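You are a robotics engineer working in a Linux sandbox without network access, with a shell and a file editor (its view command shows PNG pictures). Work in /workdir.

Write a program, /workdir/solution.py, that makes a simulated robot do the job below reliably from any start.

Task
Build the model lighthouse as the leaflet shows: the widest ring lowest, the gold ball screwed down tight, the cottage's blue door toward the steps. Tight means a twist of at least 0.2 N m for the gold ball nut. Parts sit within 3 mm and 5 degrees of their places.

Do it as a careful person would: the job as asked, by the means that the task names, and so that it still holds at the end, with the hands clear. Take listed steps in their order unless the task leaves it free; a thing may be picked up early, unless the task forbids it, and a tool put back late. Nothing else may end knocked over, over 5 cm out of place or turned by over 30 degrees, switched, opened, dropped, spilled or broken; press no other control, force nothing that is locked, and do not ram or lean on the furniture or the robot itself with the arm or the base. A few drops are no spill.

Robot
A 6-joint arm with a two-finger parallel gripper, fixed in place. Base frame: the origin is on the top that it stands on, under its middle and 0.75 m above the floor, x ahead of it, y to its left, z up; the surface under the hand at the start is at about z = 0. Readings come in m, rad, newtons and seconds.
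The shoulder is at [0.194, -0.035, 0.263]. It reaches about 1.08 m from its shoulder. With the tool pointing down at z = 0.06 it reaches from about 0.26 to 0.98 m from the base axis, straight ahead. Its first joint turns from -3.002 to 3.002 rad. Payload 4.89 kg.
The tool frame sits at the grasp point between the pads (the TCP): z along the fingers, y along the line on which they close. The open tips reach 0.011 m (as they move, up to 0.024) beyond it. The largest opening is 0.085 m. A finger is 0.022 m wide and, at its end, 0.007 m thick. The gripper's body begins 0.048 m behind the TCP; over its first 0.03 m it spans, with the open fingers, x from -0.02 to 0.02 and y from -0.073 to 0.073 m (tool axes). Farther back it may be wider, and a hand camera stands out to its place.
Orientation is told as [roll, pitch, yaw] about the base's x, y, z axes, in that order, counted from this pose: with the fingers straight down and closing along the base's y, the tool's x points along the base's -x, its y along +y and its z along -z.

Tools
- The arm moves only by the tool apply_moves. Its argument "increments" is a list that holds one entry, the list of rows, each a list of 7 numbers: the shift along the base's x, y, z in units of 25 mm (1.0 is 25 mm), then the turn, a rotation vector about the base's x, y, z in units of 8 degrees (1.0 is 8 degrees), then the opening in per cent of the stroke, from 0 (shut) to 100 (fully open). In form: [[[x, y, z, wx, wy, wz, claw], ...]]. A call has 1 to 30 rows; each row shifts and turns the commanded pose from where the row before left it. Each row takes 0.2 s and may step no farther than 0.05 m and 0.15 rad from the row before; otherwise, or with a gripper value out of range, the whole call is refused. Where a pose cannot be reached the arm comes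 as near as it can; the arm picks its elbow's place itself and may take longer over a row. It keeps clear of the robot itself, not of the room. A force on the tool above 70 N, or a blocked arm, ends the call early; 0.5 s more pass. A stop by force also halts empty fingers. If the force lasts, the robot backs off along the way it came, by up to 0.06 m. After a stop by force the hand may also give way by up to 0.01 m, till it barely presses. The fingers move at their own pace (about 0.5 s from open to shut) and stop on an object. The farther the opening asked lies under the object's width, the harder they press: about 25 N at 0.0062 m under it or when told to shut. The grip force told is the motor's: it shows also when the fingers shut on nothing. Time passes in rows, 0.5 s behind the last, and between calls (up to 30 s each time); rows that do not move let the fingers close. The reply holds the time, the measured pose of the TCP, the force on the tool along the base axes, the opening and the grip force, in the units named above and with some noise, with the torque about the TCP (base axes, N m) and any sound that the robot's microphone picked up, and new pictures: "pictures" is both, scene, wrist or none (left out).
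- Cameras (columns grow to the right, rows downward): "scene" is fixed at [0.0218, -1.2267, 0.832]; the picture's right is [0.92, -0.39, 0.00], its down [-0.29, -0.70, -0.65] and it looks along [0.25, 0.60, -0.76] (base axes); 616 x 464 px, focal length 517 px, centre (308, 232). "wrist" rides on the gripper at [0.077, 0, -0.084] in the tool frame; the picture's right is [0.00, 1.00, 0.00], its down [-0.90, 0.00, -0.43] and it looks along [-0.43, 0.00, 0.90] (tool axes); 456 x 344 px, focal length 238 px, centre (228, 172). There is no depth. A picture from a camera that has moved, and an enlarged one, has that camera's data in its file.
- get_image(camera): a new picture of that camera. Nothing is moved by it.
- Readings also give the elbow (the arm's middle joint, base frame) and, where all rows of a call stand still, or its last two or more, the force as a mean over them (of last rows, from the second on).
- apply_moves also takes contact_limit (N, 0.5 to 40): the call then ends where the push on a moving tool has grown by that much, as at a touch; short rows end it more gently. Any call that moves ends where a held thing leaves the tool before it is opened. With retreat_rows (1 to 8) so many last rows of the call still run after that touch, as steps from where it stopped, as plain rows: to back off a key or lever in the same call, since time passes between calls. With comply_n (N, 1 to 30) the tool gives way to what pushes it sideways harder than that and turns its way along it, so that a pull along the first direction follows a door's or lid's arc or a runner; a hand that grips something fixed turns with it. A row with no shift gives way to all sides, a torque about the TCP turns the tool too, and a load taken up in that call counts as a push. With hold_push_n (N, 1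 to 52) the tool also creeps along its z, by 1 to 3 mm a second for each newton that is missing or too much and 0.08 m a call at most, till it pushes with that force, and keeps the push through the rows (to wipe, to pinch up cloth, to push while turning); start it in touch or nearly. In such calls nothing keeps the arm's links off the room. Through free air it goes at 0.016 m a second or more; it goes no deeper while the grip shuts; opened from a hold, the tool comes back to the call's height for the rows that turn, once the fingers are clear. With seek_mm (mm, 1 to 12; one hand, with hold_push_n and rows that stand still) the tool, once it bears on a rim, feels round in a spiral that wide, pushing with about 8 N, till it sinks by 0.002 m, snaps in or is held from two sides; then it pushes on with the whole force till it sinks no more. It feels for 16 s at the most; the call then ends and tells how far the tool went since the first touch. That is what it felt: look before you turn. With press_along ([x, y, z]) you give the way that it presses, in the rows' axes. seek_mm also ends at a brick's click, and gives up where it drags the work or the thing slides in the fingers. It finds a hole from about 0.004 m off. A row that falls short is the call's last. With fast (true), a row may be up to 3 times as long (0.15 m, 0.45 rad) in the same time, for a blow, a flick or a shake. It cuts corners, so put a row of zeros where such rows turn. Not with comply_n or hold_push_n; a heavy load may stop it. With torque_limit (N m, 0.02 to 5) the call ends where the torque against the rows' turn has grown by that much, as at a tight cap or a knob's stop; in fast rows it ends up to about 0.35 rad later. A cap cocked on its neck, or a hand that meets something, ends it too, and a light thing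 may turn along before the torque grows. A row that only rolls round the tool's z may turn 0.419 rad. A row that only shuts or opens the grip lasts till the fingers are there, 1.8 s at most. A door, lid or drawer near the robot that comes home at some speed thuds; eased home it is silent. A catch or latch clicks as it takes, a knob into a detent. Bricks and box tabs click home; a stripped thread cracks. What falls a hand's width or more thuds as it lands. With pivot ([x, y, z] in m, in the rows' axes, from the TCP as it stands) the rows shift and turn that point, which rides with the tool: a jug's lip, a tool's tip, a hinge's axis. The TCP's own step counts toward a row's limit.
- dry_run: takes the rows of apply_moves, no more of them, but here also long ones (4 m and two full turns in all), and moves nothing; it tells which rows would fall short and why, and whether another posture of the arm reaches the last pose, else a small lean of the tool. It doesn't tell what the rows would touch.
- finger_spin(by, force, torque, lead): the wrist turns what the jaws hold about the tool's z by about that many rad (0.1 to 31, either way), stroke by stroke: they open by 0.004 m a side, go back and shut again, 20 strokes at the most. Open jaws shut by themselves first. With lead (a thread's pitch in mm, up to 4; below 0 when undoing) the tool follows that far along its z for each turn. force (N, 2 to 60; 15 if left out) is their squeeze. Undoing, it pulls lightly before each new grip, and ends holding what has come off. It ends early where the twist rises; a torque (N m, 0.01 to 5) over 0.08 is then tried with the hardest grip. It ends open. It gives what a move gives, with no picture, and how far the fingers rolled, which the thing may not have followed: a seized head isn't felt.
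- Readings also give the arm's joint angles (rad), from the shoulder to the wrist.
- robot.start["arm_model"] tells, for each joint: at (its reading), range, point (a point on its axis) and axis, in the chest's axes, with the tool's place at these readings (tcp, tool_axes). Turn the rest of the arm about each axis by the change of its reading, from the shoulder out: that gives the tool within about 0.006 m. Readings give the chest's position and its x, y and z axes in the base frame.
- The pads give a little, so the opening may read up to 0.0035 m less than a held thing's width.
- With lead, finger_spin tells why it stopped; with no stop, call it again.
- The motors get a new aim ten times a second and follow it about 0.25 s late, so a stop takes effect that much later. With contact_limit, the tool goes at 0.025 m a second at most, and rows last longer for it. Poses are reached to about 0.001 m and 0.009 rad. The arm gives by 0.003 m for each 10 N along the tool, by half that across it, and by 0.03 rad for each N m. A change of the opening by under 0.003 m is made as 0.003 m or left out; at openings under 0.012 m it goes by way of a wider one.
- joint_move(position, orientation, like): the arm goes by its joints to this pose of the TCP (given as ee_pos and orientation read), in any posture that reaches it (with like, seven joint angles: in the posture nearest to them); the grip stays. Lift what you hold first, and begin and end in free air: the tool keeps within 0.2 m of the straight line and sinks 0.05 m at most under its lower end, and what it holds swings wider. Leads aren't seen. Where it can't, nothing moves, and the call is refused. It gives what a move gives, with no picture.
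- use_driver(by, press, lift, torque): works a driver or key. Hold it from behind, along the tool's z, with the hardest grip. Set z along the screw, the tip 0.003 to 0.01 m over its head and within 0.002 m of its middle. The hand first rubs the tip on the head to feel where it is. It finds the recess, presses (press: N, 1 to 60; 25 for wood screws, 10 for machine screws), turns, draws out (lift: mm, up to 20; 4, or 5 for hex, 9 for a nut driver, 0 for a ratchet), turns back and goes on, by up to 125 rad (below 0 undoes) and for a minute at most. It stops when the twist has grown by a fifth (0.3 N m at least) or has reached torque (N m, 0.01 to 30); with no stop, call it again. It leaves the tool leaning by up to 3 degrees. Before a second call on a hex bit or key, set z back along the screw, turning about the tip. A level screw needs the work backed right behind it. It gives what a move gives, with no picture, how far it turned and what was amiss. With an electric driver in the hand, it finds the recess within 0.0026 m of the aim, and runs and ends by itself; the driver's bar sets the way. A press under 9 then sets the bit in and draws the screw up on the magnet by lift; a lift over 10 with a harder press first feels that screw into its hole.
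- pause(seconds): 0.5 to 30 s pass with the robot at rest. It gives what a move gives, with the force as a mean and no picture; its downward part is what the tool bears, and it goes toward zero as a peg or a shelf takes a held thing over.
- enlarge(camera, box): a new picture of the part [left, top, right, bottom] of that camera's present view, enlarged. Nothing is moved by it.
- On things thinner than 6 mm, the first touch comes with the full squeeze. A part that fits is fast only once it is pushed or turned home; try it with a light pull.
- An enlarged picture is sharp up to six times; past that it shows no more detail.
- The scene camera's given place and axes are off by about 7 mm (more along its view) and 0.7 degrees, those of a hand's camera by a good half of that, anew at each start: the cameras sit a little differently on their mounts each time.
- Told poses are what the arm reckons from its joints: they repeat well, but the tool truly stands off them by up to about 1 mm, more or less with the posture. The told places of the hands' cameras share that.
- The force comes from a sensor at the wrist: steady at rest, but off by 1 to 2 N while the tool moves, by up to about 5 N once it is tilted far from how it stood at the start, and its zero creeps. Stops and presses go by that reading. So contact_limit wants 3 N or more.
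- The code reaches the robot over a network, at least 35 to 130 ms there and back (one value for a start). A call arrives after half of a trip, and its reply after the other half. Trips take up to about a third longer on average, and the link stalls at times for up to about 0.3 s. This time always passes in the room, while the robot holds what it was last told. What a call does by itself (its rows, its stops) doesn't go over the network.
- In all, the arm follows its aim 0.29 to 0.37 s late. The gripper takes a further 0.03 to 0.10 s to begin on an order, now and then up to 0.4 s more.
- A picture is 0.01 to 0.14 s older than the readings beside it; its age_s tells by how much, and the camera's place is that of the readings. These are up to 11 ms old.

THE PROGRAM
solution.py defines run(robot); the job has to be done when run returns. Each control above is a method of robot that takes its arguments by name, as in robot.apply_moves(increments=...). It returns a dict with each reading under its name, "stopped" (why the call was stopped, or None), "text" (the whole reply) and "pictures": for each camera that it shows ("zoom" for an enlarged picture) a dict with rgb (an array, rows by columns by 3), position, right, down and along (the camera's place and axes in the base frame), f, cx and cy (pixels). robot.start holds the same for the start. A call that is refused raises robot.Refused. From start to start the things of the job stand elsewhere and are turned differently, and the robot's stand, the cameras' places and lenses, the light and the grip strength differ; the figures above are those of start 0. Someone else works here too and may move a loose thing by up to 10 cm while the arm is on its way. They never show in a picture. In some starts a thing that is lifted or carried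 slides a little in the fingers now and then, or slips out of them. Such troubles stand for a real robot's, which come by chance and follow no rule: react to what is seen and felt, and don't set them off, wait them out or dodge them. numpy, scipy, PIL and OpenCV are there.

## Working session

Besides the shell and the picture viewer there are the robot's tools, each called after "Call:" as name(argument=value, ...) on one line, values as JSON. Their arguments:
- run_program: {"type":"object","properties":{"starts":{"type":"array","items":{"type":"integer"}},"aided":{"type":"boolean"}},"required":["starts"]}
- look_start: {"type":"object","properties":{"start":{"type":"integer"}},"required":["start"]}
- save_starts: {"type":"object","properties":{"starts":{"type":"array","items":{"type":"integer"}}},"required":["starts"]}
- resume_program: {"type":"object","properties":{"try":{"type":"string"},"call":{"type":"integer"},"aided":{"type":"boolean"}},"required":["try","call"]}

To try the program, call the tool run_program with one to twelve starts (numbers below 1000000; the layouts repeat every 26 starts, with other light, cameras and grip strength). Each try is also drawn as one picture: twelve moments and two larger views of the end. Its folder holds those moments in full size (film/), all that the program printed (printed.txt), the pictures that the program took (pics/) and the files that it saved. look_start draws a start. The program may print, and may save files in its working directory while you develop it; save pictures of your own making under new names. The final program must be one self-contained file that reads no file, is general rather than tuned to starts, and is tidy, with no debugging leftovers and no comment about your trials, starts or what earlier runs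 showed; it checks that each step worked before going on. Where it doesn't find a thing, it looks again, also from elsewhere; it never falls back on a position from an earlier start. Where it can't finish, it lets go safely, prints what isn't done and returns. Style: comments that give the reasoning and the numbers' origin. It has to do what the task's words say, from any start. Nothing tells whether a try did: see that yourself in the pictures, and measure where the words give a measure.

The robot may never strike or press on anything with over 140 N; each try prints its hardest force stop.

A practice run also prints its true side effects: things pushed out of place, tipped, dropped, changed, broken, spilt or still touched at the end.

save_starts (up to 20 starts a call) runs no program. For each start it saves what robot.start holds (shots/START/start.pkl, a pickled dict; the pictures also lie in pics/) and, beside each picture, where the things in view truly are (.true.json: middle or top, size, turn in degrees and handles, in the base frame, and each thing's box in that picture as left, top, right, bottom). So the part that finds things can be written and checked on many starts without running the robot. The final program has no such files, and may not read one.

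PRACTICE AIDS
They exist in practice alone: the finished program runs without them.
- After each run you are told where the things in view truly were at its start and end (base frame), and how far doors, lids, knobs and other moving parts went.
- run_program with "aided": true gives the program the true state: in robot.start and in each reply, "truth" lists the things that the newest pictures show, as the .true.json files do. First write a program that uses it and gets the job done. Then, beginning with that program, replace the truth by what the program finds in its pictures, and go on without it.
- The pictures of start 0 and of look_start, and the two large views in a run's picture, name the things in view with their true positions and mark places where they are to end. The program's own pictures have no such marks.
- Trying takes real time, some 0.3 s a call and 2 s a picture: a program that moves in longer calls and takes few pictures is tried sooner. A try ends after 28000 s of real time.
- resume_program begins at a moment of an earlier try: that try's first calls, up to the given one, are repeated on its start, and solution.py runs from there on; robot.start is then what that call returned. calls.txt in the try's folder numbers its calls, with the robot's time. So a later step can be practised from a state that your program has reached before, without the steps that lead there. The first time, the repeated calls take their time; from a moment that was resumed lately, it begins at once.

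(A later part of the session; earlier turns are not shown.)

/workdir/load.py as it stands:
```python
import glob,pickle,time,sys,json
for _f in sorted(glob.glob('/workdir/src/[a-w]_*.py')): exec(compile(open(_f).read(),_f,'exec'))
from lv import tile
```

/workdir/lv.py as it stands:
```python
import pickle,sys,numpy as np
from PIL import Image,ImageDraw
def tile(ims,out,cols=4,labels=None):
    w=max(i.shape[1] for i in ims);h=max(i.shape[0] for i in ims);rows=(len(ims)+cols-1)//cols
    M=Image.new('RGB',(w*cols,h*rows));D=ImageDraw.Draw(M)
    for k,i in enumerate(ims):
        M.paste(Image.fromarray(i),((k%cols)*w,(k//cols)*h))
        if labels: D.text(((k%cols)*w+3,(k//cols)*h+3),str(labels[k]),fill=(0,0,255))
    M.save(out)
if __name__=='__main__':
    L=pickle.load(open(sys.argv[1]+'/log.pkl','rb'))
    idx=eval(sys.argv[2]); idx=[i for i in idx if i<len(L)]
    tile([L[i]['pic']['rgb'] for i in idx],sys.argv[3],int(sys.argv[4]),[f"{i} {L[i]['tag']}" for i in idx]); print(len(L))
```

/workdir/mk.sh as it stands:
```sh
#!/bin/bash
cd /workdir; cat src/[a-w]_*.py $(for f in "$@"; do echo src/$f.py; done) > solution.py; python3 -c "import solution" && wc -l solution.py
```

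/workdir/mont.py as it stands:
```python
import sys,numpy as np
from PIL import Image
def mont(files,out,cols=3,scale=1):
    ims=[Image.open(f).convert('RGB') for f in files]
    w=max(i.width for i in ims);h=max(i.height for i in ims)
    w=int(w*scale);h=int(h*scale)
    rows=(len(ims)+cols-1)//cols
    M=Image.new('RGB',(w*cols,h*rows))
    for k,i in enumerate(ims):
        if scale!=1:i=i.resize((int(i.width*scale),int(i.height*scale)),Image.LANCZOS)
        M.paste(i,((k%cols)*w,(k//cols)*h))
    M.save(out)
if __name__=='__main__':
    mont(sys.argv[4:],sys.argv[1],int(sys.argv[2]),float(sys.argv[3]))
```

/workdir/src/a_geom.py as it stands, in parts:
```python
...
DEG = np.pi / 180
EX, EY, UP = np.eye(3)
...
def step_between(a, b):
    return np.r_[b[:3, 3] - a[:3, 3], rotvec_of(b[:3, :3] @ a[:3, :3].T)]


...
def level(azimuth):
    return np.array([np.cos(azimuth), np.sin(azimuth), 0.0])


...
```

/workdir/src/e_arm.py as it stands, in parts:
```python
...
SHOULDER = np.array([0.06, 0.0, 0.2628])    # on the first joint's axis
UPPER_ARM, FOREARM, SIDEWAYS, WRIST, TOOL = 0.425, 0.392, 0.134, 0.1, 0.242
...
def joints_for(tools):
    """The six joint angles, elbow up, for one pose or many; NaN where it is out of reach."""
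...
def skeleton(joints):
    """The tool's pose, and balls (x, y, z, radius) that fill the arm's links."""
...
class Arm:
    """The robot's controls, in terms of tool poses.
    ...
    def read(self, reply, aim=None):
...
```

View /workdir/v/a.png

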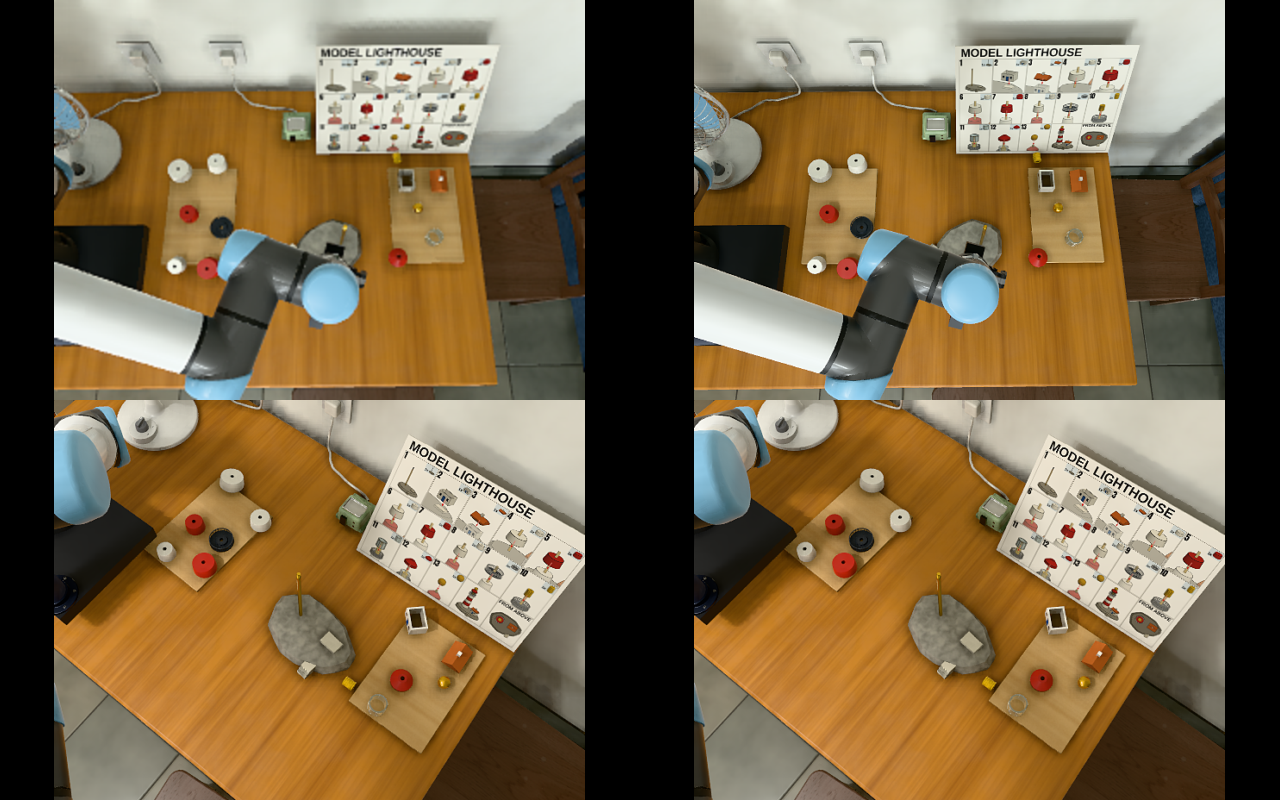

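```bash
cd /workdir && cat > t3.py <<'E'
exec(open('load.py').read())
np.set_printoptions(precision=3,suppress=True,linewidth=160)
for s in (29,38):
    L=pickle.load(open(f'runs/010_start{s}/log.pkl','rb')); st=L['start']; p=st['pictures']['scene']
    r=L['calls'][-1][3]; q=np.array(r['joint angles'])[[0,1,3,4,5,6]]
    T,b=skeleton(q); c=np.array(p['position'])
    d=np.linalg.norm(b[:,:3]-c,axis=1)-b[:,3]; k=d.argmin()
    print(s,c,p['along'],'nearest',d[k],b[k]); 
    dh=np.linalg.norm(b[:,:2]-c[:2],axis=1)-b[:,3]; print(' horizontal',dh.min(),b[dh.argmin()])
for s in range(26):
    st=pickle.load(open(f'shots/{s}/start.pkl','rb')); p=st['pictures']['scene']
    print(s,np.array(p['position']),np.array(p['along']),round(p['f']))
print(st.keys()); print(st['text'])
E
python3 t3.py
```

```text
29 [-0.141 -0.882  1.135] [ 0.326  0.243 -0.913] nearest 0.43521509498405575 [-0.287 -0.719  0.704  0.048]
 horizontal 0.17093964143567858 [-0.287 -0.719  0.629  0.048]
38 [-0.1   -0.628  1.047] [ 0.292 -0.006 -0.957] nearest 0.5183506709309326 [-0.074 -0.364  0.544  0.05 ]
 horizontal 0.01310235190364279 [-0.041 -0.645  0.484  0.048]
0 [ 0.022 -1.227  0.832] [ 0.251  0.6   -0.759] 517
1 [-0.035 -1.369  0.65 ] [ 0.227  0.769 -0.597] 549
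2 [ 0.002 -0.669  1.058] [ 0.297  0.077 -0.952] 598
3 [-0.007 -0.72   1.066] [ 0.211  0.104 -0.972] 558
4 [ 0.027 -0.39   1.079] [ 0.275 -0.157 -0.949] 527
5 [ 0.362 -0.491  1.112] [ 0.259  0.225 -0.939] 637
6 [-0.15  -1.231  0.718] [ 0.455  0.638 -0.621] 583
7 [ 0.448 -0.433  1.11 ] [ 0.162  0.102 -0.982] 522
8 [-0.147 -0.852  1.06 ] [ 0.3    0.18  -0.937] 536
9 [ 0.051 -0.677  1.083] [ 0.251  0.064 -0.966] 635
10 [-0.136 -0.384  1.395] [ 0.322 -0.143 -0.936] 637
11 [ 0.013 -0.814  1.05 ] [ 0.264  0.162 -0.951] 563
12 [-0.241 -0.706  1.039] [ 0.373  0.053 -0.926] 572
13 [ 0.483 -0.637  1.025] [ 0.167  0.342 -0.925] 620
14 [ 0.035 -0.869  1.114] [ 0.224  0.239 -0.945] 557
15 [-0.018 -0.451  1.077] [ 0.308 -0.134 -0.942] 574
16 [-0.011 -0.722  1.082] [ 0.337  0.096 -0.937] 546
17 [-0.075 -1.168  0.832] [ 0.374  0.579 -0.725] 572
18 [ 0.503 -0.491  1.103] [ 0.151  0.216 -0.965] 565
19 [-0.155 -0.561  1.069] [ 0.332 -0.014 -0.943] 637
20 [ 0.408 -0.519  1.065] [ 0.217  0.211 -0.953] 637
21 [-0.132 -0.875  1.357] [ 0.317  0.171 -0.933] 637
22 [ 0.852 -0.82   0.882] [-0.205  0.593 -0.779] 504
23 [-0.03  -0.657  1.073] [ 0.29   0.006 -0.957] 622
24 [ 0.641 -1.055  0.658] [ 0.032  0.816 -0.577] 569
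25 [-0.002 -0.449  1.09 ] [ 0.322 -0.109 -0.94 ] 637
dict_keys(['stopped', 'text', 'time', 'ee_pos', 'orientation', 'ft_force', 'wrist_torque', 'opening', 'grip_force', 'joint angles', 'elbow', 'chest position', 'chest axes', 'pictures', 'arm_model'])
time: 0.0
ee_pos: [0.0657, -0.63, 0.3302]
orientation: [0.0, 0.0, -0.002]
ft_force: [0.1, 0.0, -0.2]
wrist_torque: [-0.01, 0.02, 0.0]
opening: 0.0853
grip_force: 0.1
joint angles: [-1.775, 0.323, 0.0, 1.489, 1.812, 1.571, -1.775]
elbow: [0.039, -0.1342, 0.666]
chest position: [0.0, 0.0, 0.2629]
chest axes: [[1.0, 0.0, 0.0], [0.0, 1.0, 0.0], [0.0, 0.0, 1.0]]
```

```bash
cd /workdir && cat > src/z_t.py <<'E'
import re
def run(robot):
    arm=Arm(robot)
    def probe(qs):
        path=[skeleton(np.array(q))[0] for q in qs]
        rows=[(step_between(a,b)/np.repeat([0.025,8*DEG],3)).tolist()+[100] for a,b in zip([arm.aim]+path,path)]
        try: t=robot.dry_run(increments=[rows])['text']
        except robot.Refused as e: return 'REF '+str(e)[:80]
        m=re.search(r'row ([\d, ]+) \((.*?);',t)
        if not m: return '.'*len(qs)
        bad={int(x) for x in m.group(1).split(',')}
        return ''.join('X' if k+1 in bad else '.' for k in range(len(qs)))+' '+m.group(2)[:60]
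    q0=joints_for(arm.tool)
    for base in ([-1.928,0.462,1.538,1.877,1.296],[-1.928,0.462,1.538,2.0,1.571],[-1.2,0.462,1.538,1.877,1.296],[-1.2,0.462,1.538,2.0,1.571],[-2.19,0.8,0.46,1.26,1.571],[-1.2,0.8,0.46,1.26,1.571],[-1.2,0.3,1.7,2.0,1.0],[-1.2,0.3,1.7,2.0,2.1],[-1.2,0.3,1.7,1.2,1.571],[-1.2,0.3,1.7,2.8,1.571]):
        a=np.r_[base,0]
        print(base); 
        for s in (-1,1):
            print('  ',s,probe([q0+(a-q0)*t for t in (0.25,0.5,0.75,1)]+[np.r_[base,s*r] for r in np.arange(0.2,3.01,0.2)]))
E
./mk.sh z_t
```

```text
1621 solution.py
```

Call:
run_program(starts=[38], aided=true)

```text
start 38: the program ran to its end; ended at 2 s after 20 calls; force stops 0; side effects: none; picture: runs/011_start38/film.png
truly, at the start (base frame, m): grey model rock middle [0.094, -0.641, 0.112], turned 134.0 degrees; widest white tower ring middle [0.32, -0.258, 0.021], turned -91.0 degrees; wide red tower ring middle [0.058, -0.352, 0.018], turned -21.0 degrees; middle white tower ring middle [0.341, -0.356, 0.019], turned -140.0 degrees; narrow red tower ring middle [0.2, -0.292, 0.021], turned 3.0 degrees; narrowest white tower ring middle [0.066, -0.273, 0.02], turned -7.0 degrees; gallery middle [0.164, -0.379, 0.016], turned 145.0 degrees; yellow lens middle [0.358, -0.846, 0.009], turned 94.0 degrees; lantern glass middle [0.131, -0.923, 0.024], turned -6.0 degrees; round red roof middle [0.082, -0.83, 0.019], turned -19.0 degrees; white cottage middle [0.285, -0.863, 0.023], turned 0.0 degrees; cottage roof middle [0.285, -0.952, 0.025], turned 0.0 degrees; gold ball nut middle [0.211, -0.89, 0.02], turned -73.0 degrees; mosquito mat heater plug middle [0.588, -0.4, 0.15], turned -90.0 degrees; desk fan plug middle [0.588, -0.17,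 0.15], turned -90.0 degrees; mosquito mat heater cord middle [0.546, -0.45, 0.027]
truly, at the end (base frame, m): grey model rock middle [0.094, -0.641, 0.112], turned 134.0 degrees; widest white tower ring middle [0.32, -0.258, 0.021], turned -91.0 degrees; wide red tower ring middle [0.058, -0.352, 0.018], turned -21.0 degrees; middle white tower ring middle [0.341, -0.356, 0.019], turned -140.0 degrees; narrow red tower ring middle [0.2, -0.292, 0.021], turned 3.0 degrees; narrowest white tower ring middle [0.066, -0.273, 0.02], turned -7.0 degrees; gallery middle [0.164, -0.379, 0.016], turned 145.0 degrees; yellow lens middle [0.358, -0.846, 0.009], turned 94.0 degrees; lantern glass middle [0.131, -0.923, 0.024], turned -6.0 degrees; round red roof middle [0.082, -0.83, 0.019], turned -19.0 degrees; white cottage middle [0.285, -0.863, 0.023], turned 0.0 degrees; cottage roof middle [0.285, -0.952, 0.025], turned 0.0 degrees; gold ball nut middle [0.211, -0.89, 0.02], turned -73.0 degrees; mosquito mat heater plug middle [0.588, -0.4, 0.15], turned -90.0 degrees; desk fan plug middle [0.588, -0.17, 0.15], turned -90.0 degrees; mosquito mat heater cord middle [0.546, -0.45, 0.027]
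[-1.928, 0.462, 1.538, 1.877, 1.296]
   -1 ....XXXXXXXXXXXXXXX row 5: the arm would meet the robot's body
   1 ....XXXXXXXXXXXXXXX row 5: the arm would meet the robot's body
[-1.928, 0.462, 1.538, 2.0, 1.571]
   -1 ....XXXXXXXXXXXXXXX row 5: the arm would meet the robot's body
   1 ....XXXXXXXXXXXXXXX row 5: the arm would meet the robot's body
[-1.2, 0.462, 1.538, 1.877, 1.296]
   -1 ...................
   1 ...................
[-1.2, 0.462, 1.538, 2.0, 1.571]
   -1 ...................
   1 ...................
[-2.19, 0.8, 0.46, 1.26, 1.571]
   -1 ...XXXXXXXXXXXXXXXX row 4: the arm would meet the robot's body
   1 ...XXXXXXXXXXXXXXXX row 4: the arm would meet the robot's body
[-1.2, 0.8, 0.46, 1.26, 1.571]
   -1 ...................
   1 ...................
[-1.2, 0.3, 1.7, 2.0, 1.0]
   -1 ...................
   1 ...................
[-1.2, 0.3, 1.7, 2.0, 2.1]
   -1 ...................
   1 ...................
[-1.2, 0.3, 1.7, 1.2, 1.571]
   -1 ...................
   1 ...................
[-1.2, 0.3, 1.7, 2.8, 1.571]
   -1 ...................
   1 ...................
```

```bash
cd /workdir && cat > src/z_t.py <<'E'
import re,pickle
def run(robot):
    arm=Arm(robot); out=[]
    def probe(qs):
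        path=[skeleton(np.array(q))[0] for q in qs]
        rows=[(step_between(a,b)/np.repeat([0.025,8*DEG],3)).tolist()+[100] for a,b in zip([arm.aim]+path,path)]
        try: t=robot.dry_run(increments=[rows])['text']
        except robot.Refused as e: return 'REF '+str(e)[:80]
        m=re.search(r'row ([\d, ]+) \((.*?);',t)
        bad={int(x) for x in m.group(1).split(',')} if m else set()
        out.append((qs,bad))
        return ''.join('X' if k+1 in bad else '.' for k in range(len(qs)))
    q0=joints_for(arm.tool); print(robot.start['pictures']['scene']['position'])
    for l,e in ((0.46,1.54),(0.8,0.46),(0.8,1.2),(1.2,0.5),(0.0,2.0),(0.2,1.2),(0.3,2.1),(0.0,1.0),(-0.4,2.3)):
        a=np.array([-0.6,l,e,l+e,np.pi/2,0])
        print(l,e,np.round(skeleton(a)[0][2,3],2),probe([q0+(a-q0)*t for t in (0.33,0.66,1)]+[np.r_[p,a[1:]] for p in np.linspace(-0.7,-2.8,27)]))
    pickle.dump(out,open('probe.pkl','wb'))
E
./mk.sh z_t
```

```text
1620 solution.py
```

Call:
run_program(starts=[38,29,2], aided=true)

```text
start 38: the program ran to its end; ended at 1 s after 9 calls; force stops 0; side effects: none; picture: runs/012_start38/film.png
truly, at the start (base frame, m): grey model rock middle [0.094, -0.641, 0.112], turned 134.0 degrees; widest white tower ring middle [0.32, -0.258, 0.021], turned -91.0 degrees; wide red tower ring middle [0.058, -0.352, 0.018], turned -21.0 degrees; middle white tower ring middle [0.341, -0.356, 0.019], turned -140.0 degrees; narrow red tower ring middle [0.2, -0.292, 0.021], turned 3.0 degrees; narrowest white tower ring middle [0.066, -0.273, 0.02], turned -7.0 degrees; gallery middle [0.164, -0.379, 0.016], turned 145.0 degrees; yellow lens middle [0.358, -0.846, 0.009], turned 94.0 degrees; lantern glass middle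 [0.131, -0.923, 0.024], turned -6.0 degrees; round red roof middle [0.082, -0.83, 0.019], turned -19.0 degrees; white cottage middle [0.285, -0.863, 0.023], turned 0.0 degrees; cottage roof middle [0.285, -0.952, 0.025], turned 0.0 degrees; gold ball nut middle [0.211, -0.89, 0.02], turned -73.0 degrees; mosquito mat heater plug middle [0.588, -0.4, 0.15], turned -90.0 degrees; desk fan plug middle [0.588, -0.17, 0.15], turned -90.0 degrees; mosquito mat heater cord middle [0.546, -0.45, 0.027]
truly, at the end (base frame, m): grey model rock middle [0.094, -0.641, 0.112], turned 134.0 degrees; widest white tower ring middle [0.32, -0.258, 0.021], turned -91.0 degrees; wide red tower ring middle [0.058, -0.352, 0.018], turned -21.0 degrees; middle white tower ring middle [0.341, -0.356, 0.019], turned -140.0 degrees; narrow red tower ring middle [0.2, -0.292, 0.021], turned 3.0 degrees; narrowest white tower ring middle [0.066, -0.273, 0.02], turned -7.0 degrees; gallery middle [0.164, -0.379, 0.016], turned 145.0 degrees; yellow lens middle [0.358, -0.846, 0.009], turned 94.0 degrees; lantern glass middle [0.131, -0.923, 0.024], turned -6.0 degrees; round red roof middle [0.082, -0.83, 0.019], turned -19.0 degrees; white cottage middle [0.285, -0.863, 0.023], turned 0.0 degrees; cottage roof middle [0.285, -0.952, 0.025], turned 0.0 degrees; gold ball nut middle [0.211, -0.89, 0.02], turned -73.0 degrees; mosquito mat heater plug middle [0.588, -0.4, 0.15], turned -90.0 degrees; desk fan plug middle [0.588, -0.17, 0.15], turned -90.0 degrees; mosquito mat heater cord middle [0.546, -0.45, 0.027]
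[-0.0999 -0.6281  1.047 ]
0.46 1.54 0.24 ...................XXXXXXXXXXX
0.8 0.46 0.44 .....................XXXXXXXXX
0.8 1.2 0.15 .....................XXXXXXXXX
1.2 0.5 0.12 ...........................XXX
0.0 2.0 0.28 ....................XXXXXXXXXX
0.2 1.2 0.5 ....................XXXXXXXXXX
0.3 2.1 0.14 ...................XXXXXXXXXXX
0.0 1.0 0.66 ................XXXXXXXXXXXXXX
-0.4 2.3 0.29 ..................XXXXXXXXXXXX

start 29: the program ran to its end; ended at 1 s after 9 calls; force stops 0; side effects: none; picture: runs/012_start29/film.png
truly, at the start (base frame, m): grey model rock middle [0.185, -0.619, 0.112], turned -98.0 degrees; widest white tower ring middle [0.391, -0.222, 0.019], turned 72.0 degrees; wide red tower ring middle [0.173, -0.325, 0.021], turned 94.0 degrees; middle white tower ring middle [0.343, -0.351, 0.021], turned -97.0 degrees; narrow red tower ring middle [0.241, -0.235, 0.021], turned 113.0 degrees; narrowest white tower ring middle [0.146, -0.232, 0.021], turned 69.0 degrees; gallery middle [0.248, -0.311, 0.016], turned -93.0 degrees; yellow lens middle [0.15, -0.75, 0.009], turned 180.0 degrees; lantern glass middle [0.144, -0.825, 0.024], turned 159.0 degrees; round red roof middle [0.221, -0.835, 0.019], turned 165.0 degrees; white cottage middle [0.35, -0.787, 0.023], turned -138.0 degrees; cottage roof middle [0.335, -0.902, 0.025], turned 0.0 degrees; gold ball nut middle [0.269, -0.909, 0.02], turned -143.0 degrees
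truly, at the end (base frame, m): grey model rock middle [0.185, -0.619, 0.112], turned -98.0 degrees; widest white tower ring middle [0.391, -0.222, 0.019], turned 72.0 degrees; wide red tower ring middle [0.173, -0.325, 0.021], turned 94.0 degrees; middle white tower ring middle [0.343, -0.351, 0.021], turned -97.0 degrees; narrow red tower ring middle [0.241, -0.235, 0.021], turned 113.0 degrees; narrowest white tower ring middle [0.146, -0.232, 0.021], turned 69.0 degrees; gallery middle [0.248, -0.311, 0.016], turned -93.0 degrees; yellow lens middle [0.15, -0.75, 0.009], turned 180.0 degrees; lantern glass middle [0.144, -0.825, 0.024], turned 159.0 degrees; round red roof middle [0.221, -0.835, 0.019], turned 165.0 degrees; white cottage middle [0.35, -0.787, 0.023], turned -138.0 degrees; cottage roof middle [0.335, -0.902, 0.025], turned 0.0 degrees; gold ball nut middle [0.269, -0.909, 0.02], turned -143.0 degrees
[-0.141  -0.8822  1.1346]
0.46 1.54 0.24 XXXXXXXXXXXXXXXXXXXXXXXXXXXXXX
0.8 0.46 0.44 XXXXXXXXXXXXXXXXXXXXXXXXXXXXXX
0.8 1.2 0.15 XXXXXXXXXXXXXXXXXXXXXXXXXXXXXX
1.2 0.5 0.12 XXXXXXXXXXXXXXXXXXXX.......XXX
0.0 2.0 0.28 XXXXXXXXXXXXXXXXXXXXXXXXXXXXXX
0.2 1.2 0.5 XXXXXXXXXXXXXXXXXXXXXXXXXXXXXX
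0.3 2.1 0.14 XXXXXXXXXXXXXXXXXXXXXXXXXXXXXX
0.0 1.0 0.66 XXXXXXXXXXXXXXXXXXXXXXXXXXXXXX
-0.4 2.3 0.29 XXXXXXXXXXXXXXXXXXXXXXXXXXXXXX

start 2: the program ran to its end; ended at 1 s after 9 calls; force stops 0; side effects: none; picture: runs/012_start2/film.png
truly, at the start (base frame, m): grey model rock middle [0.269, -0.598, 0.112], turned 103.0 degrees; widest white tower ring middle [0.423, -0.23, 0.021], turned 71.0 degrees; wide red tower ring middle [0.215, -0.314, 0.021], turned -90.0 degrees; middle white tower ring middle [0.396, -0.338, 0.021], turned -89.0 degrees; narrow red tower ring middle [0.3, -0.226, 0.021], turned -90.0 degrees; narrowest white tower ring middle [0.234, -0.23, 0.021], turned 138.0 degrees; gallery middle [0.3, -0.314, 0.016], turned -90.0 degrees; yellow lens middle [0.231, -0.85, 0.02], turned 5.0 degrees; lantern glass middle [0.21, -0.9, 0.024], turned -90.0 degrees; round red roof middle [0.306, -0.792, 0.019], turned 11.0 degrees; white cottage middle [0.411, -0.833, 0.023], turned 53.0 degrees; cottage roof middle [0.176, -0.833, 0.025], turned 8.0 degrees; gold ball nut middle [0.29, -0.862, 0.02], turned -137.0 degrees; desk fan vanes middle [0.445, 0.06, 0.265], turned to 0.0 degrees (shut 0.0, open 180.0); desk fan plug middle [0.688, -0.12, 0.15], turned -90.0 degrees; desk fan middle [0.485, 0.071, 0.2], turned -75.0 degrees
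truly, at the end (base frame, m): grey model rock middle [0.269, -0.598, 0.112], turned 103.0 degrees; widest white tower ring middle [0.423, -0.23, 0.021], turned 71.0 degrees; wide red tower ring middle [0.215, -0.314, 0.021], turned -90.0 degrees; middle white tower ring middle [0.396, -0.338, 0.021], turned -89.0 degrees; narrow red tower ring middle [0.3, -0.226, 0.021], turned -90.0 degrees; narrowest white tower ring middle [0.234, -0.23, 0.021], turned 138.0 degrees; gallery middle [0.3, -0.314, 0.016], turned -90.0 degrees; yellow lens middle [0.231, -0.85, 0.02], turned 5.0 degrees; lantern glass middle [0.21, -0.9, 0.024], turned -90.0 degrees; round red roof middle [0.306, -0.792, 0.019], turned 11.0 degrees; white cottage middle [0.411, -0.833, 0.023], turned 53.0 degrees; cottage roof middle [0.176, -0.833, 0.025], turned 8.0 degrees; gold ball nut middle [0.29, -0.862, 0.02], turned -137.0 degrees; desk fan vanes middle [0.445, 0.06, 0.265], turned to 0.0 degrees (shut 0.0, open 180.0); desk fan plug middle [0.688, -0.12, 0.15], turned -90.0 degrees; desk fan middle [0.485, 0.071, 0.2], turned -75.0 degrees
truly, parts that move: desk fan vanes turns from 0 (shut) to 180 (open) degrees: 0 at the start, 0 to 0 on the way, 0 at the end
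[ 0.0023 -0.6693  1.0584]
0.46 1.54 0.24 ...................XXXXXXXXXXX
0.8 0.46 0.44 .....................XXXXXXXXX
0.8 1.2 0.15 .....................XXXXXXXXX
1.2 0.5 0.12 ...........................XXX
0.0 2.0 0.28 ....................XXXXXXXXXX
0.2 1.2 0.5 ....................XXXXXXXXXX
0.3 2.1 0.14 ...................XXXXXXXXXXX
0.0 1.0 0.66 ................XXXXXXXXXXXXXX
-0.4 2.3 0.29 ..................XXXXXXXXXXXX
```

```bash
cd /workdir && python3 mont.py v/a.png 2 1.0 shots/1/pics/*scene.png shots/24/pics/*scene.png shots/22/pics/*scene.png shots/6/pics/*scene.png; cat > t3.py <<'E'
exec(open('load.py').read())
np.set_printoptions(precision=3,suppress=True,linewidth=160)
P=pickle.load(open('runs/012_start38/probe.pkl','rb'))
for qs,bad in P:
    k=min(bad)-1
    T,b=skeleton(np.array(qs[k])); q=qs[k]
    print(np.round(q[:3],2),'knee',SHOULDER+UPPER_ARM*(np.sin(q[1])*level(q[0])+np.cos(q[1])*UP),'wrist',b[-1,:3],'tool',T[:3,3])
E
python3 t3.py
```

```text
[-1.99  0.46  1.54] knee [-0.017 -0.172  0.644] wrist [-0.082 -0.643  0.43 ] tool [-0.082 -0.643  0.238]
[-2.15  0.8   0.46] knee [-0.108 -0.255  0.559] wrist [-0.257 -0.723  0.629] tool [-0.257 -0.723  0.437]
[-2.15  0.8   1.2 ] knee [-0.108 -0.255  0.559] wrist [-0.247 -0.709  0.346] tool [-0.247 -0.709  0.154]
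[-2.64  1.2   0.5 ] knee [-0.287 -0.191  0.417] wrist [-0.651 -0.544  0.316] tool [-0.651 -0.544  0.124]
[-2.07  0.    2.  ] knee [0.06  0.    0.688] wrist [-0.042 -0.465  0.475] tool [-0.042 -0.465  0.283]
[-2.07  0.2   1.2 ] knee [ 0.019 -0.074  0.679] wrist [-0.097 -0.565  0.696] tool [-0.097 -0.565  0.504]
[-1.99  0.3   2.1 ] knee [ 0.009 -0.115  0.669] wrist [-0.018 -0.502  0.33 ] tool [-0.018 -0.502  0.138]
[-1.75  0.    1.  ] knee [0.06  0.    0.688] wrist [ 0.115 -0.447  0.85 ] tool [ 0.115 -0.447  0.658]
[-1.91 -0.4   2.3 ] knee [0.115 0.156 0.654] wrist [ 0.084 -0.333  0.478] tool [ 0.084 -0.333  0.286]
```

View /workdir/v/a.png

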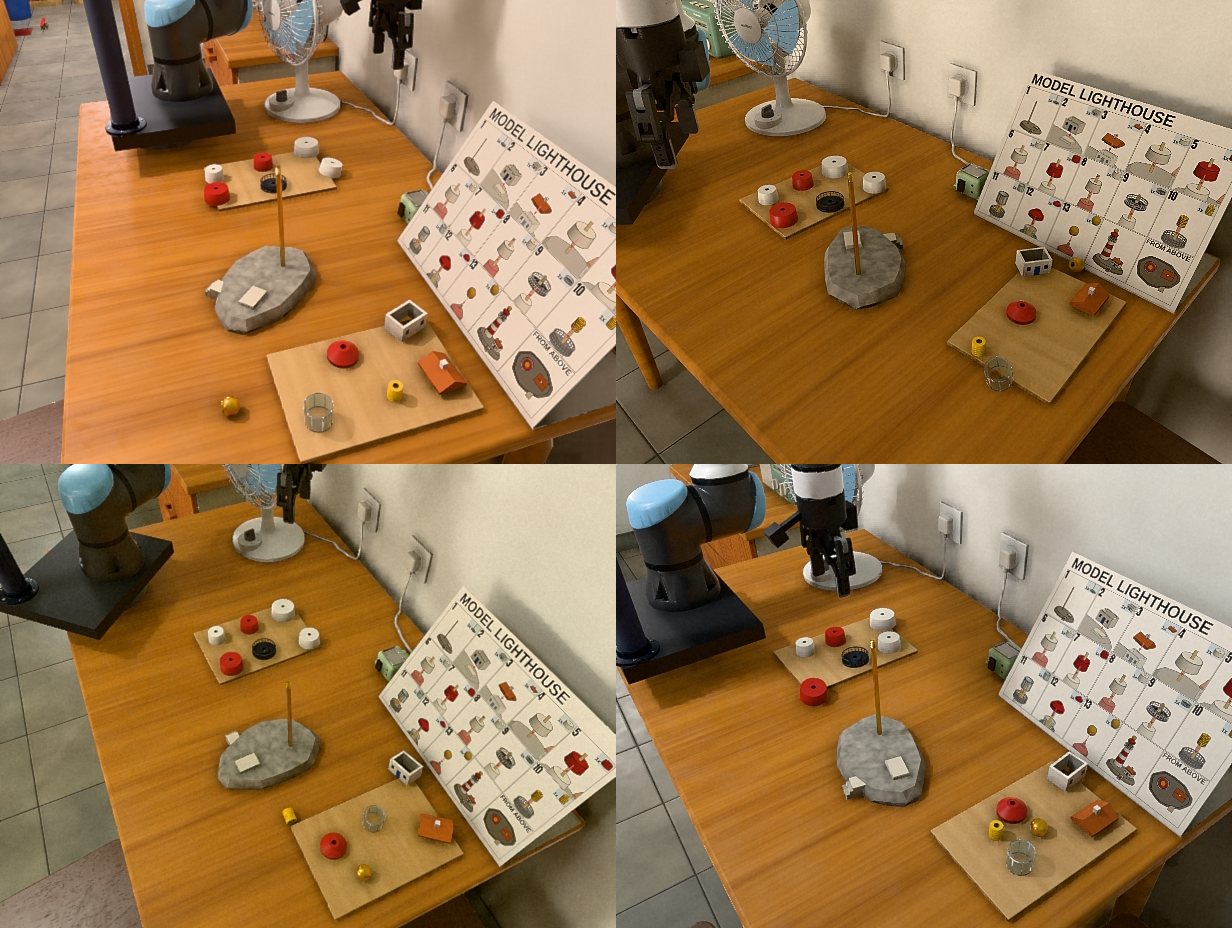

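```bash
cd /workdir && cat > src/z_t.py <<'E'
import re,pickle
def run(robot):
    arm=Arm(robot); out=[]
    def probe(qs):
        path=[skeleton(np.array(q))[0] for q in qs]
        rows=[(step_between(a,b)/np.repeat([0.025,8*DEG],3)).tolist()+[100] for a,b in zip([arm.aim]+path,path)]
        t=robot.dry_run(increments=[rows])['text']
        m=re.search(r'row ([\d, ]+) \((.*?);',t)
        return min(int(x) for x in m.group(1).split(','))-1 if m else None
    q0=joints_for(arm.tool)
    for l in (-0.5,-0.2,0.1,0.3,0.5,0.7,0.9,1.1,1.3):
      for f in (1.2,1.5,1.9,2.3):
        e=f-l
        if not 0.3<e<2.7: continue
        a=np.array([-0.8,l,e,l+e,np.pi/2,0])
        if skeleton(a)[0][2,3]<-0.05: continue
        lead=[q0+(a-q0)*t for t in (0.33,0.66,1)]
        ps=np.linspace(-0.9,-2.85,27); k=probe(lead+[np.r_[p,a[1:]] for p in ps])
        if k is None or k<5: print(l,f,k); continue
        p2=np.r_[np.linspace(-0.9,ps[k-5],10),np.linspace(ps[k-5]-0.01,ps[k-3],17)]; k=probe(lead+[np.r_[p,a[1:]] for p in p2])
        if k: out.append((l,e,p2[k-3])); print(l,f,round(p2[k-3],3),end=' | ')
    pickle.dump(out,open('probe.pkl','wb'))
E
./mk.sh z_t
```

```text
1625 solution.py
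```

Call:
run_program(starts=[2], aided=true)

```text
start 2: the program ran to its end; ended at 3 s after 60 calls; force stops 0; side effects: none; picture: runs/013_start2/film.png
truly, at the start (base frame, m): grey model rock middle [0.269, -0.598, 0.112], turned 103.0 degrees; widest white tower ring middle [0.423, -0.23, 0.021], turned 71.0 degrees; wide red tower ring middle [0.215, -0.314, 0.021], turned -90.0 degrees; middle white tower ring middle [0.396, -0.338, 0.021], turned -89.0 degrees; narrow red tower ring middle [0.3, -0.226, 0.021], turned -90.0 degrees; narrowest white tower ring middle [0.234, -0.23, 0.021], turned 138.0 degrees; gallery middle [0.3, -0.314, 0.016], turned -90.0 degrees; yellow lens middle [0.231, -0.85, 0.02], turned 5.0 degrees; lantern glass middle [0.21, -0.9, 0.024], turned -90.0 degrees; round red roof middle [0.306, -0.792, 0.019], turned 11.0 degrees; white cottage middle [0.411, -0.833, 0.023], turned 53.0 degrees; cottage roof middle [0.176, -0.833, 0.025], turned 8.0 degrees; gold ball nut middle [0.29, -0.862, 0.02], turned -137.0 degrees; desk fan vanes middle [0.445, 0.06, 0.265], turned to 0.0 degrees (shut 0.0, open 180.0); desk fan plug middle [0.688, -0.12, 0.15], turned -90.0 degrees; desk fan middle [0.485, 0.071, 0.2], turned -75.0 degrees
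truly, at the end (base frame, m): grey model rock middle [0.269, -0.598, 0.112], turned 103.0 degrees; widest white tower ring middle [0.423, -0.23, 0.021], turned 71.0 degrees; wide red tower ring middle [0.215, -0.314, 0.021], turned -90.0 degrees; middle white tower ring middle [0.396, -0.338, 0.021], turned -89.0 degrees; narrow red tower ring middle [0.3, -0.226, 0.021], turned -90.0 degrees; narrowest white tower ring middle [0.234, -0.23, 0.021], turned 138.0 degrees; gallery middle [0.3, -0.314, 0.016], turned -90.0 degrees; yellow lens middle [0.231, -0.85, 0.02], turned 5.0 degrees; lantern glass middle [0.21, -0.9, 0.024], turned -90.0 degrees; round red roof middle [0.306, -0.792, 0.019], turned 11.0 degrees; white cottage middle [0.411, -0.833, 0.023], turned 53.0 degrees; cottage roof middle [0.176, -0.833, 0.025], turned 8.0 degrees; gold ball nut middle [0.29, -0.862, 0.02], turned -137.0 degrees; desk fan vanes middle [0.445, 0.06, 0.265], turned to 0.0 degrees (shut 0.0, open 180.0); desk fan plug middle [0.688, -0.12, 0.15], turned -90.0 degrees; desk fan middle [0.485, 0.071, 0.2], turned -75.0 degrees
truly, parts that move: desk fan vanes turns from 0 (shut) to 180 (open) degrees: 0 at the start, 0 to 0 on the way, 0 at the end
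-0.5 1.2 -1.973 | -0.5 1.5 -1.932 | -0.5 1.9 -1.964 | -0.2 1.2 -1.822 | -0.2 1.5 -1.898 | -0.2 1.9 -1.875 | -0.2 2.3 -1.906 | 0.1 1.2 -2.008 | 0.1 1.5 -2.008 | 0.1 1.9 -2.008 | 0.1 2.3 -2.016 | 0.3 1.2 -1.915 | 0.3 1.5 -1.915 | 0.3 1.9 -1.915 | 0.3 2.3 -1.932 | 0.5 1.2 -1.95 | 0.5 1.5 -1.95 | 0.5 1.9 -1.95 | 0.5 2.3 -1.941 | 0.7 1.2 -2.025 | 0.7 1.5 -2.025 | 0.7 1.9 -2.03 | 0.7 2.3 -2.039 | 0.9 1.5 -2.625 | 0.9 1.9 -2.625 | 0.9 2.3 -2.625 | 1.1 1.5 -2.625 | 1.1 1.9 -2.625 | 1.1 2.3 -2.625 | 1.3 1.9 -2.625 |
```

```bash
cd /workdir && cat lv.py; cat > t3.py <<'E'
exec(open('load.py').read())
L=pickle.load(open('runs/009_start30/log.pkl','rb'))
es=[e for e in L['log'] if 'aided_survey' in e['stack']]
ims=[cv2.imdecode(e['pic']['rgb'],1) for e in es]
print([(e['n'],e['cam'],i.shape) for e,i in zip(es,ims)])
tile([ims[k] for k in (1,2,3,5,9,13,14,15,16)],'v/a.png',3)
E
python3 t3.py; grep -v "^  hold\|^  sight\|^  first\|^  before" runs/009_start30/printed.txt | cut -c1-220
```

```text
import pickle,sys,numpy as np
from PIL import Image,ImageDraw
def tile(ims,out,cols=4,labels=None):
    w=max(i.shape[1] for i in ims);h=max(i.shape[0] for i in ims);rows=(len(ims)+cols-1)//cols
    M=Image.new('RGB',(w*cols,h*rows));D=ImageDraw.Draw(M)
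    for k,i in enumerate(ims):
        M.paste(Image.fromarray(i),((k%cols)*w,(k//cols)*h))
        if labels: D.text(((k%cols)*w+3,(k//cols)*h+3),str(labels[k]),fill=(0,0,255))
    M.save(out)
if __name__=='__main__':
    L=pickle.load(open(sys.argv[1]+'/log.pkl','rb'))
    idx=eval(sys.argv[2]); idx=[i for i in idx if i<len(L)]
    tile([L[i]['pic']['rgb'] for i in idx],sys.argv[3],int(sys.argv[4]),[f"{i} {L[i]['tag']}" for i in idx]); print(len(L))
[(2, 'scene', (464, 616, 3)), (4, 'wrist', (344, 456, 3)), (5, 'wrist', (344, 456, 3)), (6, 'wrist', (344, 456, 3)), (7, 'wrist', (344, 456, 3)), (9, 'wrist', (344, 456, 3)), (10, 'wrist', (344, 456, 3)), (11, 'wrist', (344, 456, 3)), (12, 'wrist', (344, 456, 3)), (14, 'wrist', (344, 456, 3)), (15, 'wrist', (344, 456, 3)), (16, 'wrist', (344, 456, 3)), (17, 'wrist', (344, 456, 3)), (19, 'wrist', (344, 456, 3)), (20, 'wrist', (344, 456, 3)), (21, 'wrist', (344, 456, 3)), (22, 'wrist', (344, 456, 3)), (23, 'scene', (464, 616, 3))]
aim [ 0.30033808 -0.60000292  0.        ] [0.241, -0.538, 0.112]
{'name': 'lighthouse leaflet', 'centre': [0.583, -0.786, 0.133], 'size': [0.42, 0.193, 0.265], 'yaw': -90.0, 'tilt': 0, 'foot_top_z': [0.0, 0.265]}
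leaflet [ 0.4865 -0.786   0.    ] 0.0 12 2
calibrated 0.63 [-1.8, 6.6, 0.9, 6.8, 1.2, -10.8] [[-0.0, -0.4, 1.0], [0.4, -0.4, 0.5], [-0.2, -0.2, -1.0], [-0.6, 0.2, 0.3], [-0.9, 0.2, 0.1], [0.9, 0.6, -0.8], [0.1, -0.3, -0.4], [0.4, 0.3, 0.5]]
== cottage call 39 t 35.1
inspect cottage 0.96 [341.5, -807.8, 24.6] tilt 0.0 [0.7, -0.1, 0.7]
door [0.7681788802146912, None]
plan cottage lean 0 tip [0.0, 0.0, 14.0] flaw 0.0 0.2
  shut 0.052 0.052 20.1 [0.1, -0.6, 1.2] [-0.1, 0.1, 0.1]
  down True left 0.5 [0.6, -0.2] [0.9, -0.7, 1.1] 0.052
  seated 0.94 0.92 [0.4, -0.3, 0.6] 0.2
== cottage roof call 64 t 71.2
inspect cottage roof 0.89 [363.1, -897.7, 26.5] tilt 0.0 [0.1, -0.4, 0.7]
plan cottage roof lean 15 tip [0.0, 0.2, 6.4] flaw 0.13 0.05
  shut 0.058 0.058 20.3 [-0.5, -0.1, 1.6] [-0.2, 0.0, 0.8]
  down True left 0.4 [0.5, 0.4] [0.8, -0.3, 1.8] 0.058
  seated 0.81 1.0 [0.5, -0.2, 0.7] 0.1
== widest white ring call 89 t 107.1
inspect widest white ring 0.78 [437.7, -189.7, 21.3] tilt 12.8 [0.6, -0.3, 0.4]
plan widest white ring lean 35 tip [1.7, 0.0, 9.6] flaw 0.31 0.06
  shut 0.0571 0.0591 21.9 [0.7, -0.3, 2.1] [-0.1, 0.3, 0.3]
  down True left 0.7 [-0.2, -0.1] [0.6, 0.3, 2.2] 0.0571
  seated 0.8 0.96 [0.0, -0.2, 0.5] 0.3
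== wide red ring call 114 t 148.6
inspect wide red ring 0.82 [159.5, -357.8, 20.0] tilt 13.7 [-0.4, -0.6, -0.7]
plan wide red ring lean -50 tip [-4.0, 0.0, 14.6] flaw 0.44 0.06
  shut 0.052 0.0545 22.4 [0.1, -2.1, 0.7] [0.1, 0.1, -0.1]
  down True left 158.8 [-0.0, 0.0] [0.2, -1.7, 1.8] 0.052
  seek  left 93.9 [-0.9, -0.6] [0.2, -1.4, 0.4] 0.052 191.5
  down True left 0.1 [-1.0, -0.3] [0.0, -1.0, 1.8] 0.052
  seated 0.77 0.95 [-0.1, -0.9, 0.3] 1.1
== middle white ring call 141 t 199.1
inspect middle white ring 0.88 [427.3, -327.9, 23.0] tilt 0.0 [0.4, -0.5, 0.7]
plan middle white ring lean 35 tip [1.7, 0.0, 9.6] flaw 0.31 0.01
  shut 0.0473 0.0499 22.3 [0.3, -0.1, 1.8] [0.3, 0.2, -0.5]
  down True left 133.3 [-0.2, -0.1] [0.6, 0.6, 0.2] 0.0473
  seek  left 53.5 [-0.5, -0.0] [0.3, 0.3, 1.7] 0.0473 243.2
  down True left 0.5 [-0.7, -0.2] [0.6, 0.2, 2.7] 0.0473
  seated 0.8 0.96 [-0.5, 0.6, 0.4] 0.5
== narrow red ring call 168 t 249.1
inspect narrow red ring 0.88 [299.8, -225.5, 22.8] tilt 0.0 [-0.5, -0.4, 0.9]
plan narrow red ring lean -25 tip [-0.7, 0.0, 10.5] flaw 0.22 0.02
  shut 0.0428 0.0453 22.9 [-0.3, -1.2, 1.2] [0.2, 0.7, -0.3]
  down True left -0.8 [0.1, 0.1] [0.0, -0.7, 1.4] 0.0428
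  seated 0.79 0.67 [-0.3, -0.5, 1.2] 2.1
== narrowest white ring call 193 t 289.5
inspect narrowest white ring 0.89 [214.8, -225.7, 22.6] tilt 0.0 [-0.2, -0.8, 0.5]
plan narrowest white ring lean -25 tip [-0.7, 0.0, 10.5] flaw 0.22 0.0
  shut 0.0384 0.0407 22.0 [-0.1, -0.8, 1.1] [0.2, -0.4, 0.3]
  down True left 0.2 [0.1, -0.2] [0.5, -1.1, 1.7] 0.0384
  seated 0.78 0.69 [0.0, 0.5, 2.1] 1.7
== gallery call 218 t 328.8
inspect gallery 0.72 [299.5, -314.0, 17.5] tilt 0.0 [0.2, -0.7, 0.6]
plan gallery lean -50 tip [-7.3, 0.0, 8.4] flaw 0.74 0.05
  shut 0.0569 0.057 19.9 [1.3, -2.5, 0.9] [-0.6, 0.5, -0.4]
  down True left 69.6 [0.1, -0.2] [0.3, -1.3, 1.3] 0.0569
  seek it sank and bears again, or is held from two sides;  left 0.6 [0.8, -1.3] [0.1, -1.2, 2.1] 0.0569 377.7
  down True left 0.7 [0.8, -1.3] [0.3, -1.4, 1.5] 0.0569
  seated 0.61 0.94 [0.7, -0.3, 0.7] 0.1
== lens call 245 t 381.6
inspect lens 0.86 [393.9, -830.6, 22.5] tilt 0.0 [-0.6, -0.6, 0.8]
plan lens lean 0 tip [0.0, 0.0, 10.0] flaw 0.3 0.22
  shut 0.0199 0.0204 20.1 [-0.2, -0.9, 0.1] [0.1, 0.2, 0.3]
  down True left 2.2 [0.1, 0.2] [0.6, -0.2, 1.5] 0.0199
  seek it sank and bears again, or is held from two sides;  left 2.0 [-0.1, 0.4] [0.4, -2.4, 0.4] 0.0196 418.9
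  down True left 2.0 [0.0, 0.5] [-0.3, -0.6, 0.5] 0.0196
  seek it sank and bears again, or is held from two sides;  left 2.1 [1.7, 0.2] [-2.2, 1.6, -0.1] 0.0196 424.5
  down True left 2.1 [1.7, 0.2] [-0.1, -0.6, 0.8] 0.0196
  seek it sank and bears again, or is held from two sides;  left 1.5 [0.1, 0.8] [0.7, -1.6, 1.0] 0.0196 431.0
  down True left 1.5 [0.3, 0.8] [-0.3, -0.9, 1.1] 0.0196
  seated 0.86 0.93 [0.3, 0.8, 3.6] 0.2
== lantern glass call 276 t 434.9
inspect lantern glass 0.58 [175.0, -862.4, 26.0] tilt 0.0 [0.1, -1.0, 0.3]
plan lantern glass lean 0 tip [0.0, 0.0, 16.0] flaw 0.0 0.02
  shut 0.0376 0.0378 20.5 [0.3, -0.9, 1.2] [0.1, -0.4, 0.5]
  down True left 2.3 [0.2, -0.4] [-0.1, -0.6, 1.5] 0.0376
  seek  left 1.5 [1.9, -0.9] [0.9, 1.4, 7.8] 0.0372 484.1
  down True left 1.6 [1.7, -0.9] [-0.1, -0.6, 1.4] 0.0372
  seated 0.37 0.71 [1.5, -1.2, 1.0] 1.1
== round roof call 303 t 488.0
inspect round roof 0.85 [269.4, -781.0, 19.9] tilt 0.0 [-0.5, -0.3, 0.1]
plan round roof lean 0 tip [0.0, 0.0, 2.0] flaw 0.3 0.05
  shut 0.0475 0.048 17.9 [0.2, -0.5, 1.8] [-0.0, -0.1, 0.9]
   #315 stopped in row 3: the held thing left the tool; the commanded pose is now the measured one
MISHAP the round roof has slipped out call 315
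inspect round roof 0.85 [268.1, -779.5, 20.0] tilt 0.0 [-0.3, -0.5, -0.0]
plan round roof lean 0 tip [0.0, 0.0, 2.0] flaw 0.3 0.04
  shut 0.0473 0.048 18.6 [0.0, -0.4, 1.4] [0.4, -0.1, 0.5]
  down True left 1.3 [0.6, -0.2] [0.4, -0.3, 1.6] 0.0473
  seated 0.72 0.95 [0.4, -0.2, 1.4] 0.3
== gold ball nut call 344 t 541.8
inspect gold ball nut 0.39 [475.4, -793.5, 14.1] tilt 16.6 [-0.5, -0.1, -0.1]
plan gold ball nut lean 0 tip [0.0, 0.0, 7.0] flaw 0.22 0.31
  shut 0.0252 0.026 18.2 [-0.7, -0.7, 3.5] [-0.4, -0.5, 1.8]
  down [0.5, -0.3, 12.6]
   #369 the grip shut on nothing
   #369 ['heard: thud']
  spin [0.4, -0.1, 9.0] ['fingers rolled: 2.618', 'strokes: 2', 'stopped: the grip shut on nothing'] 596.2
  seated 0.22 0.93 [2.4, 1.9, -5.1] 1.0
END call 373 t 600.6
```

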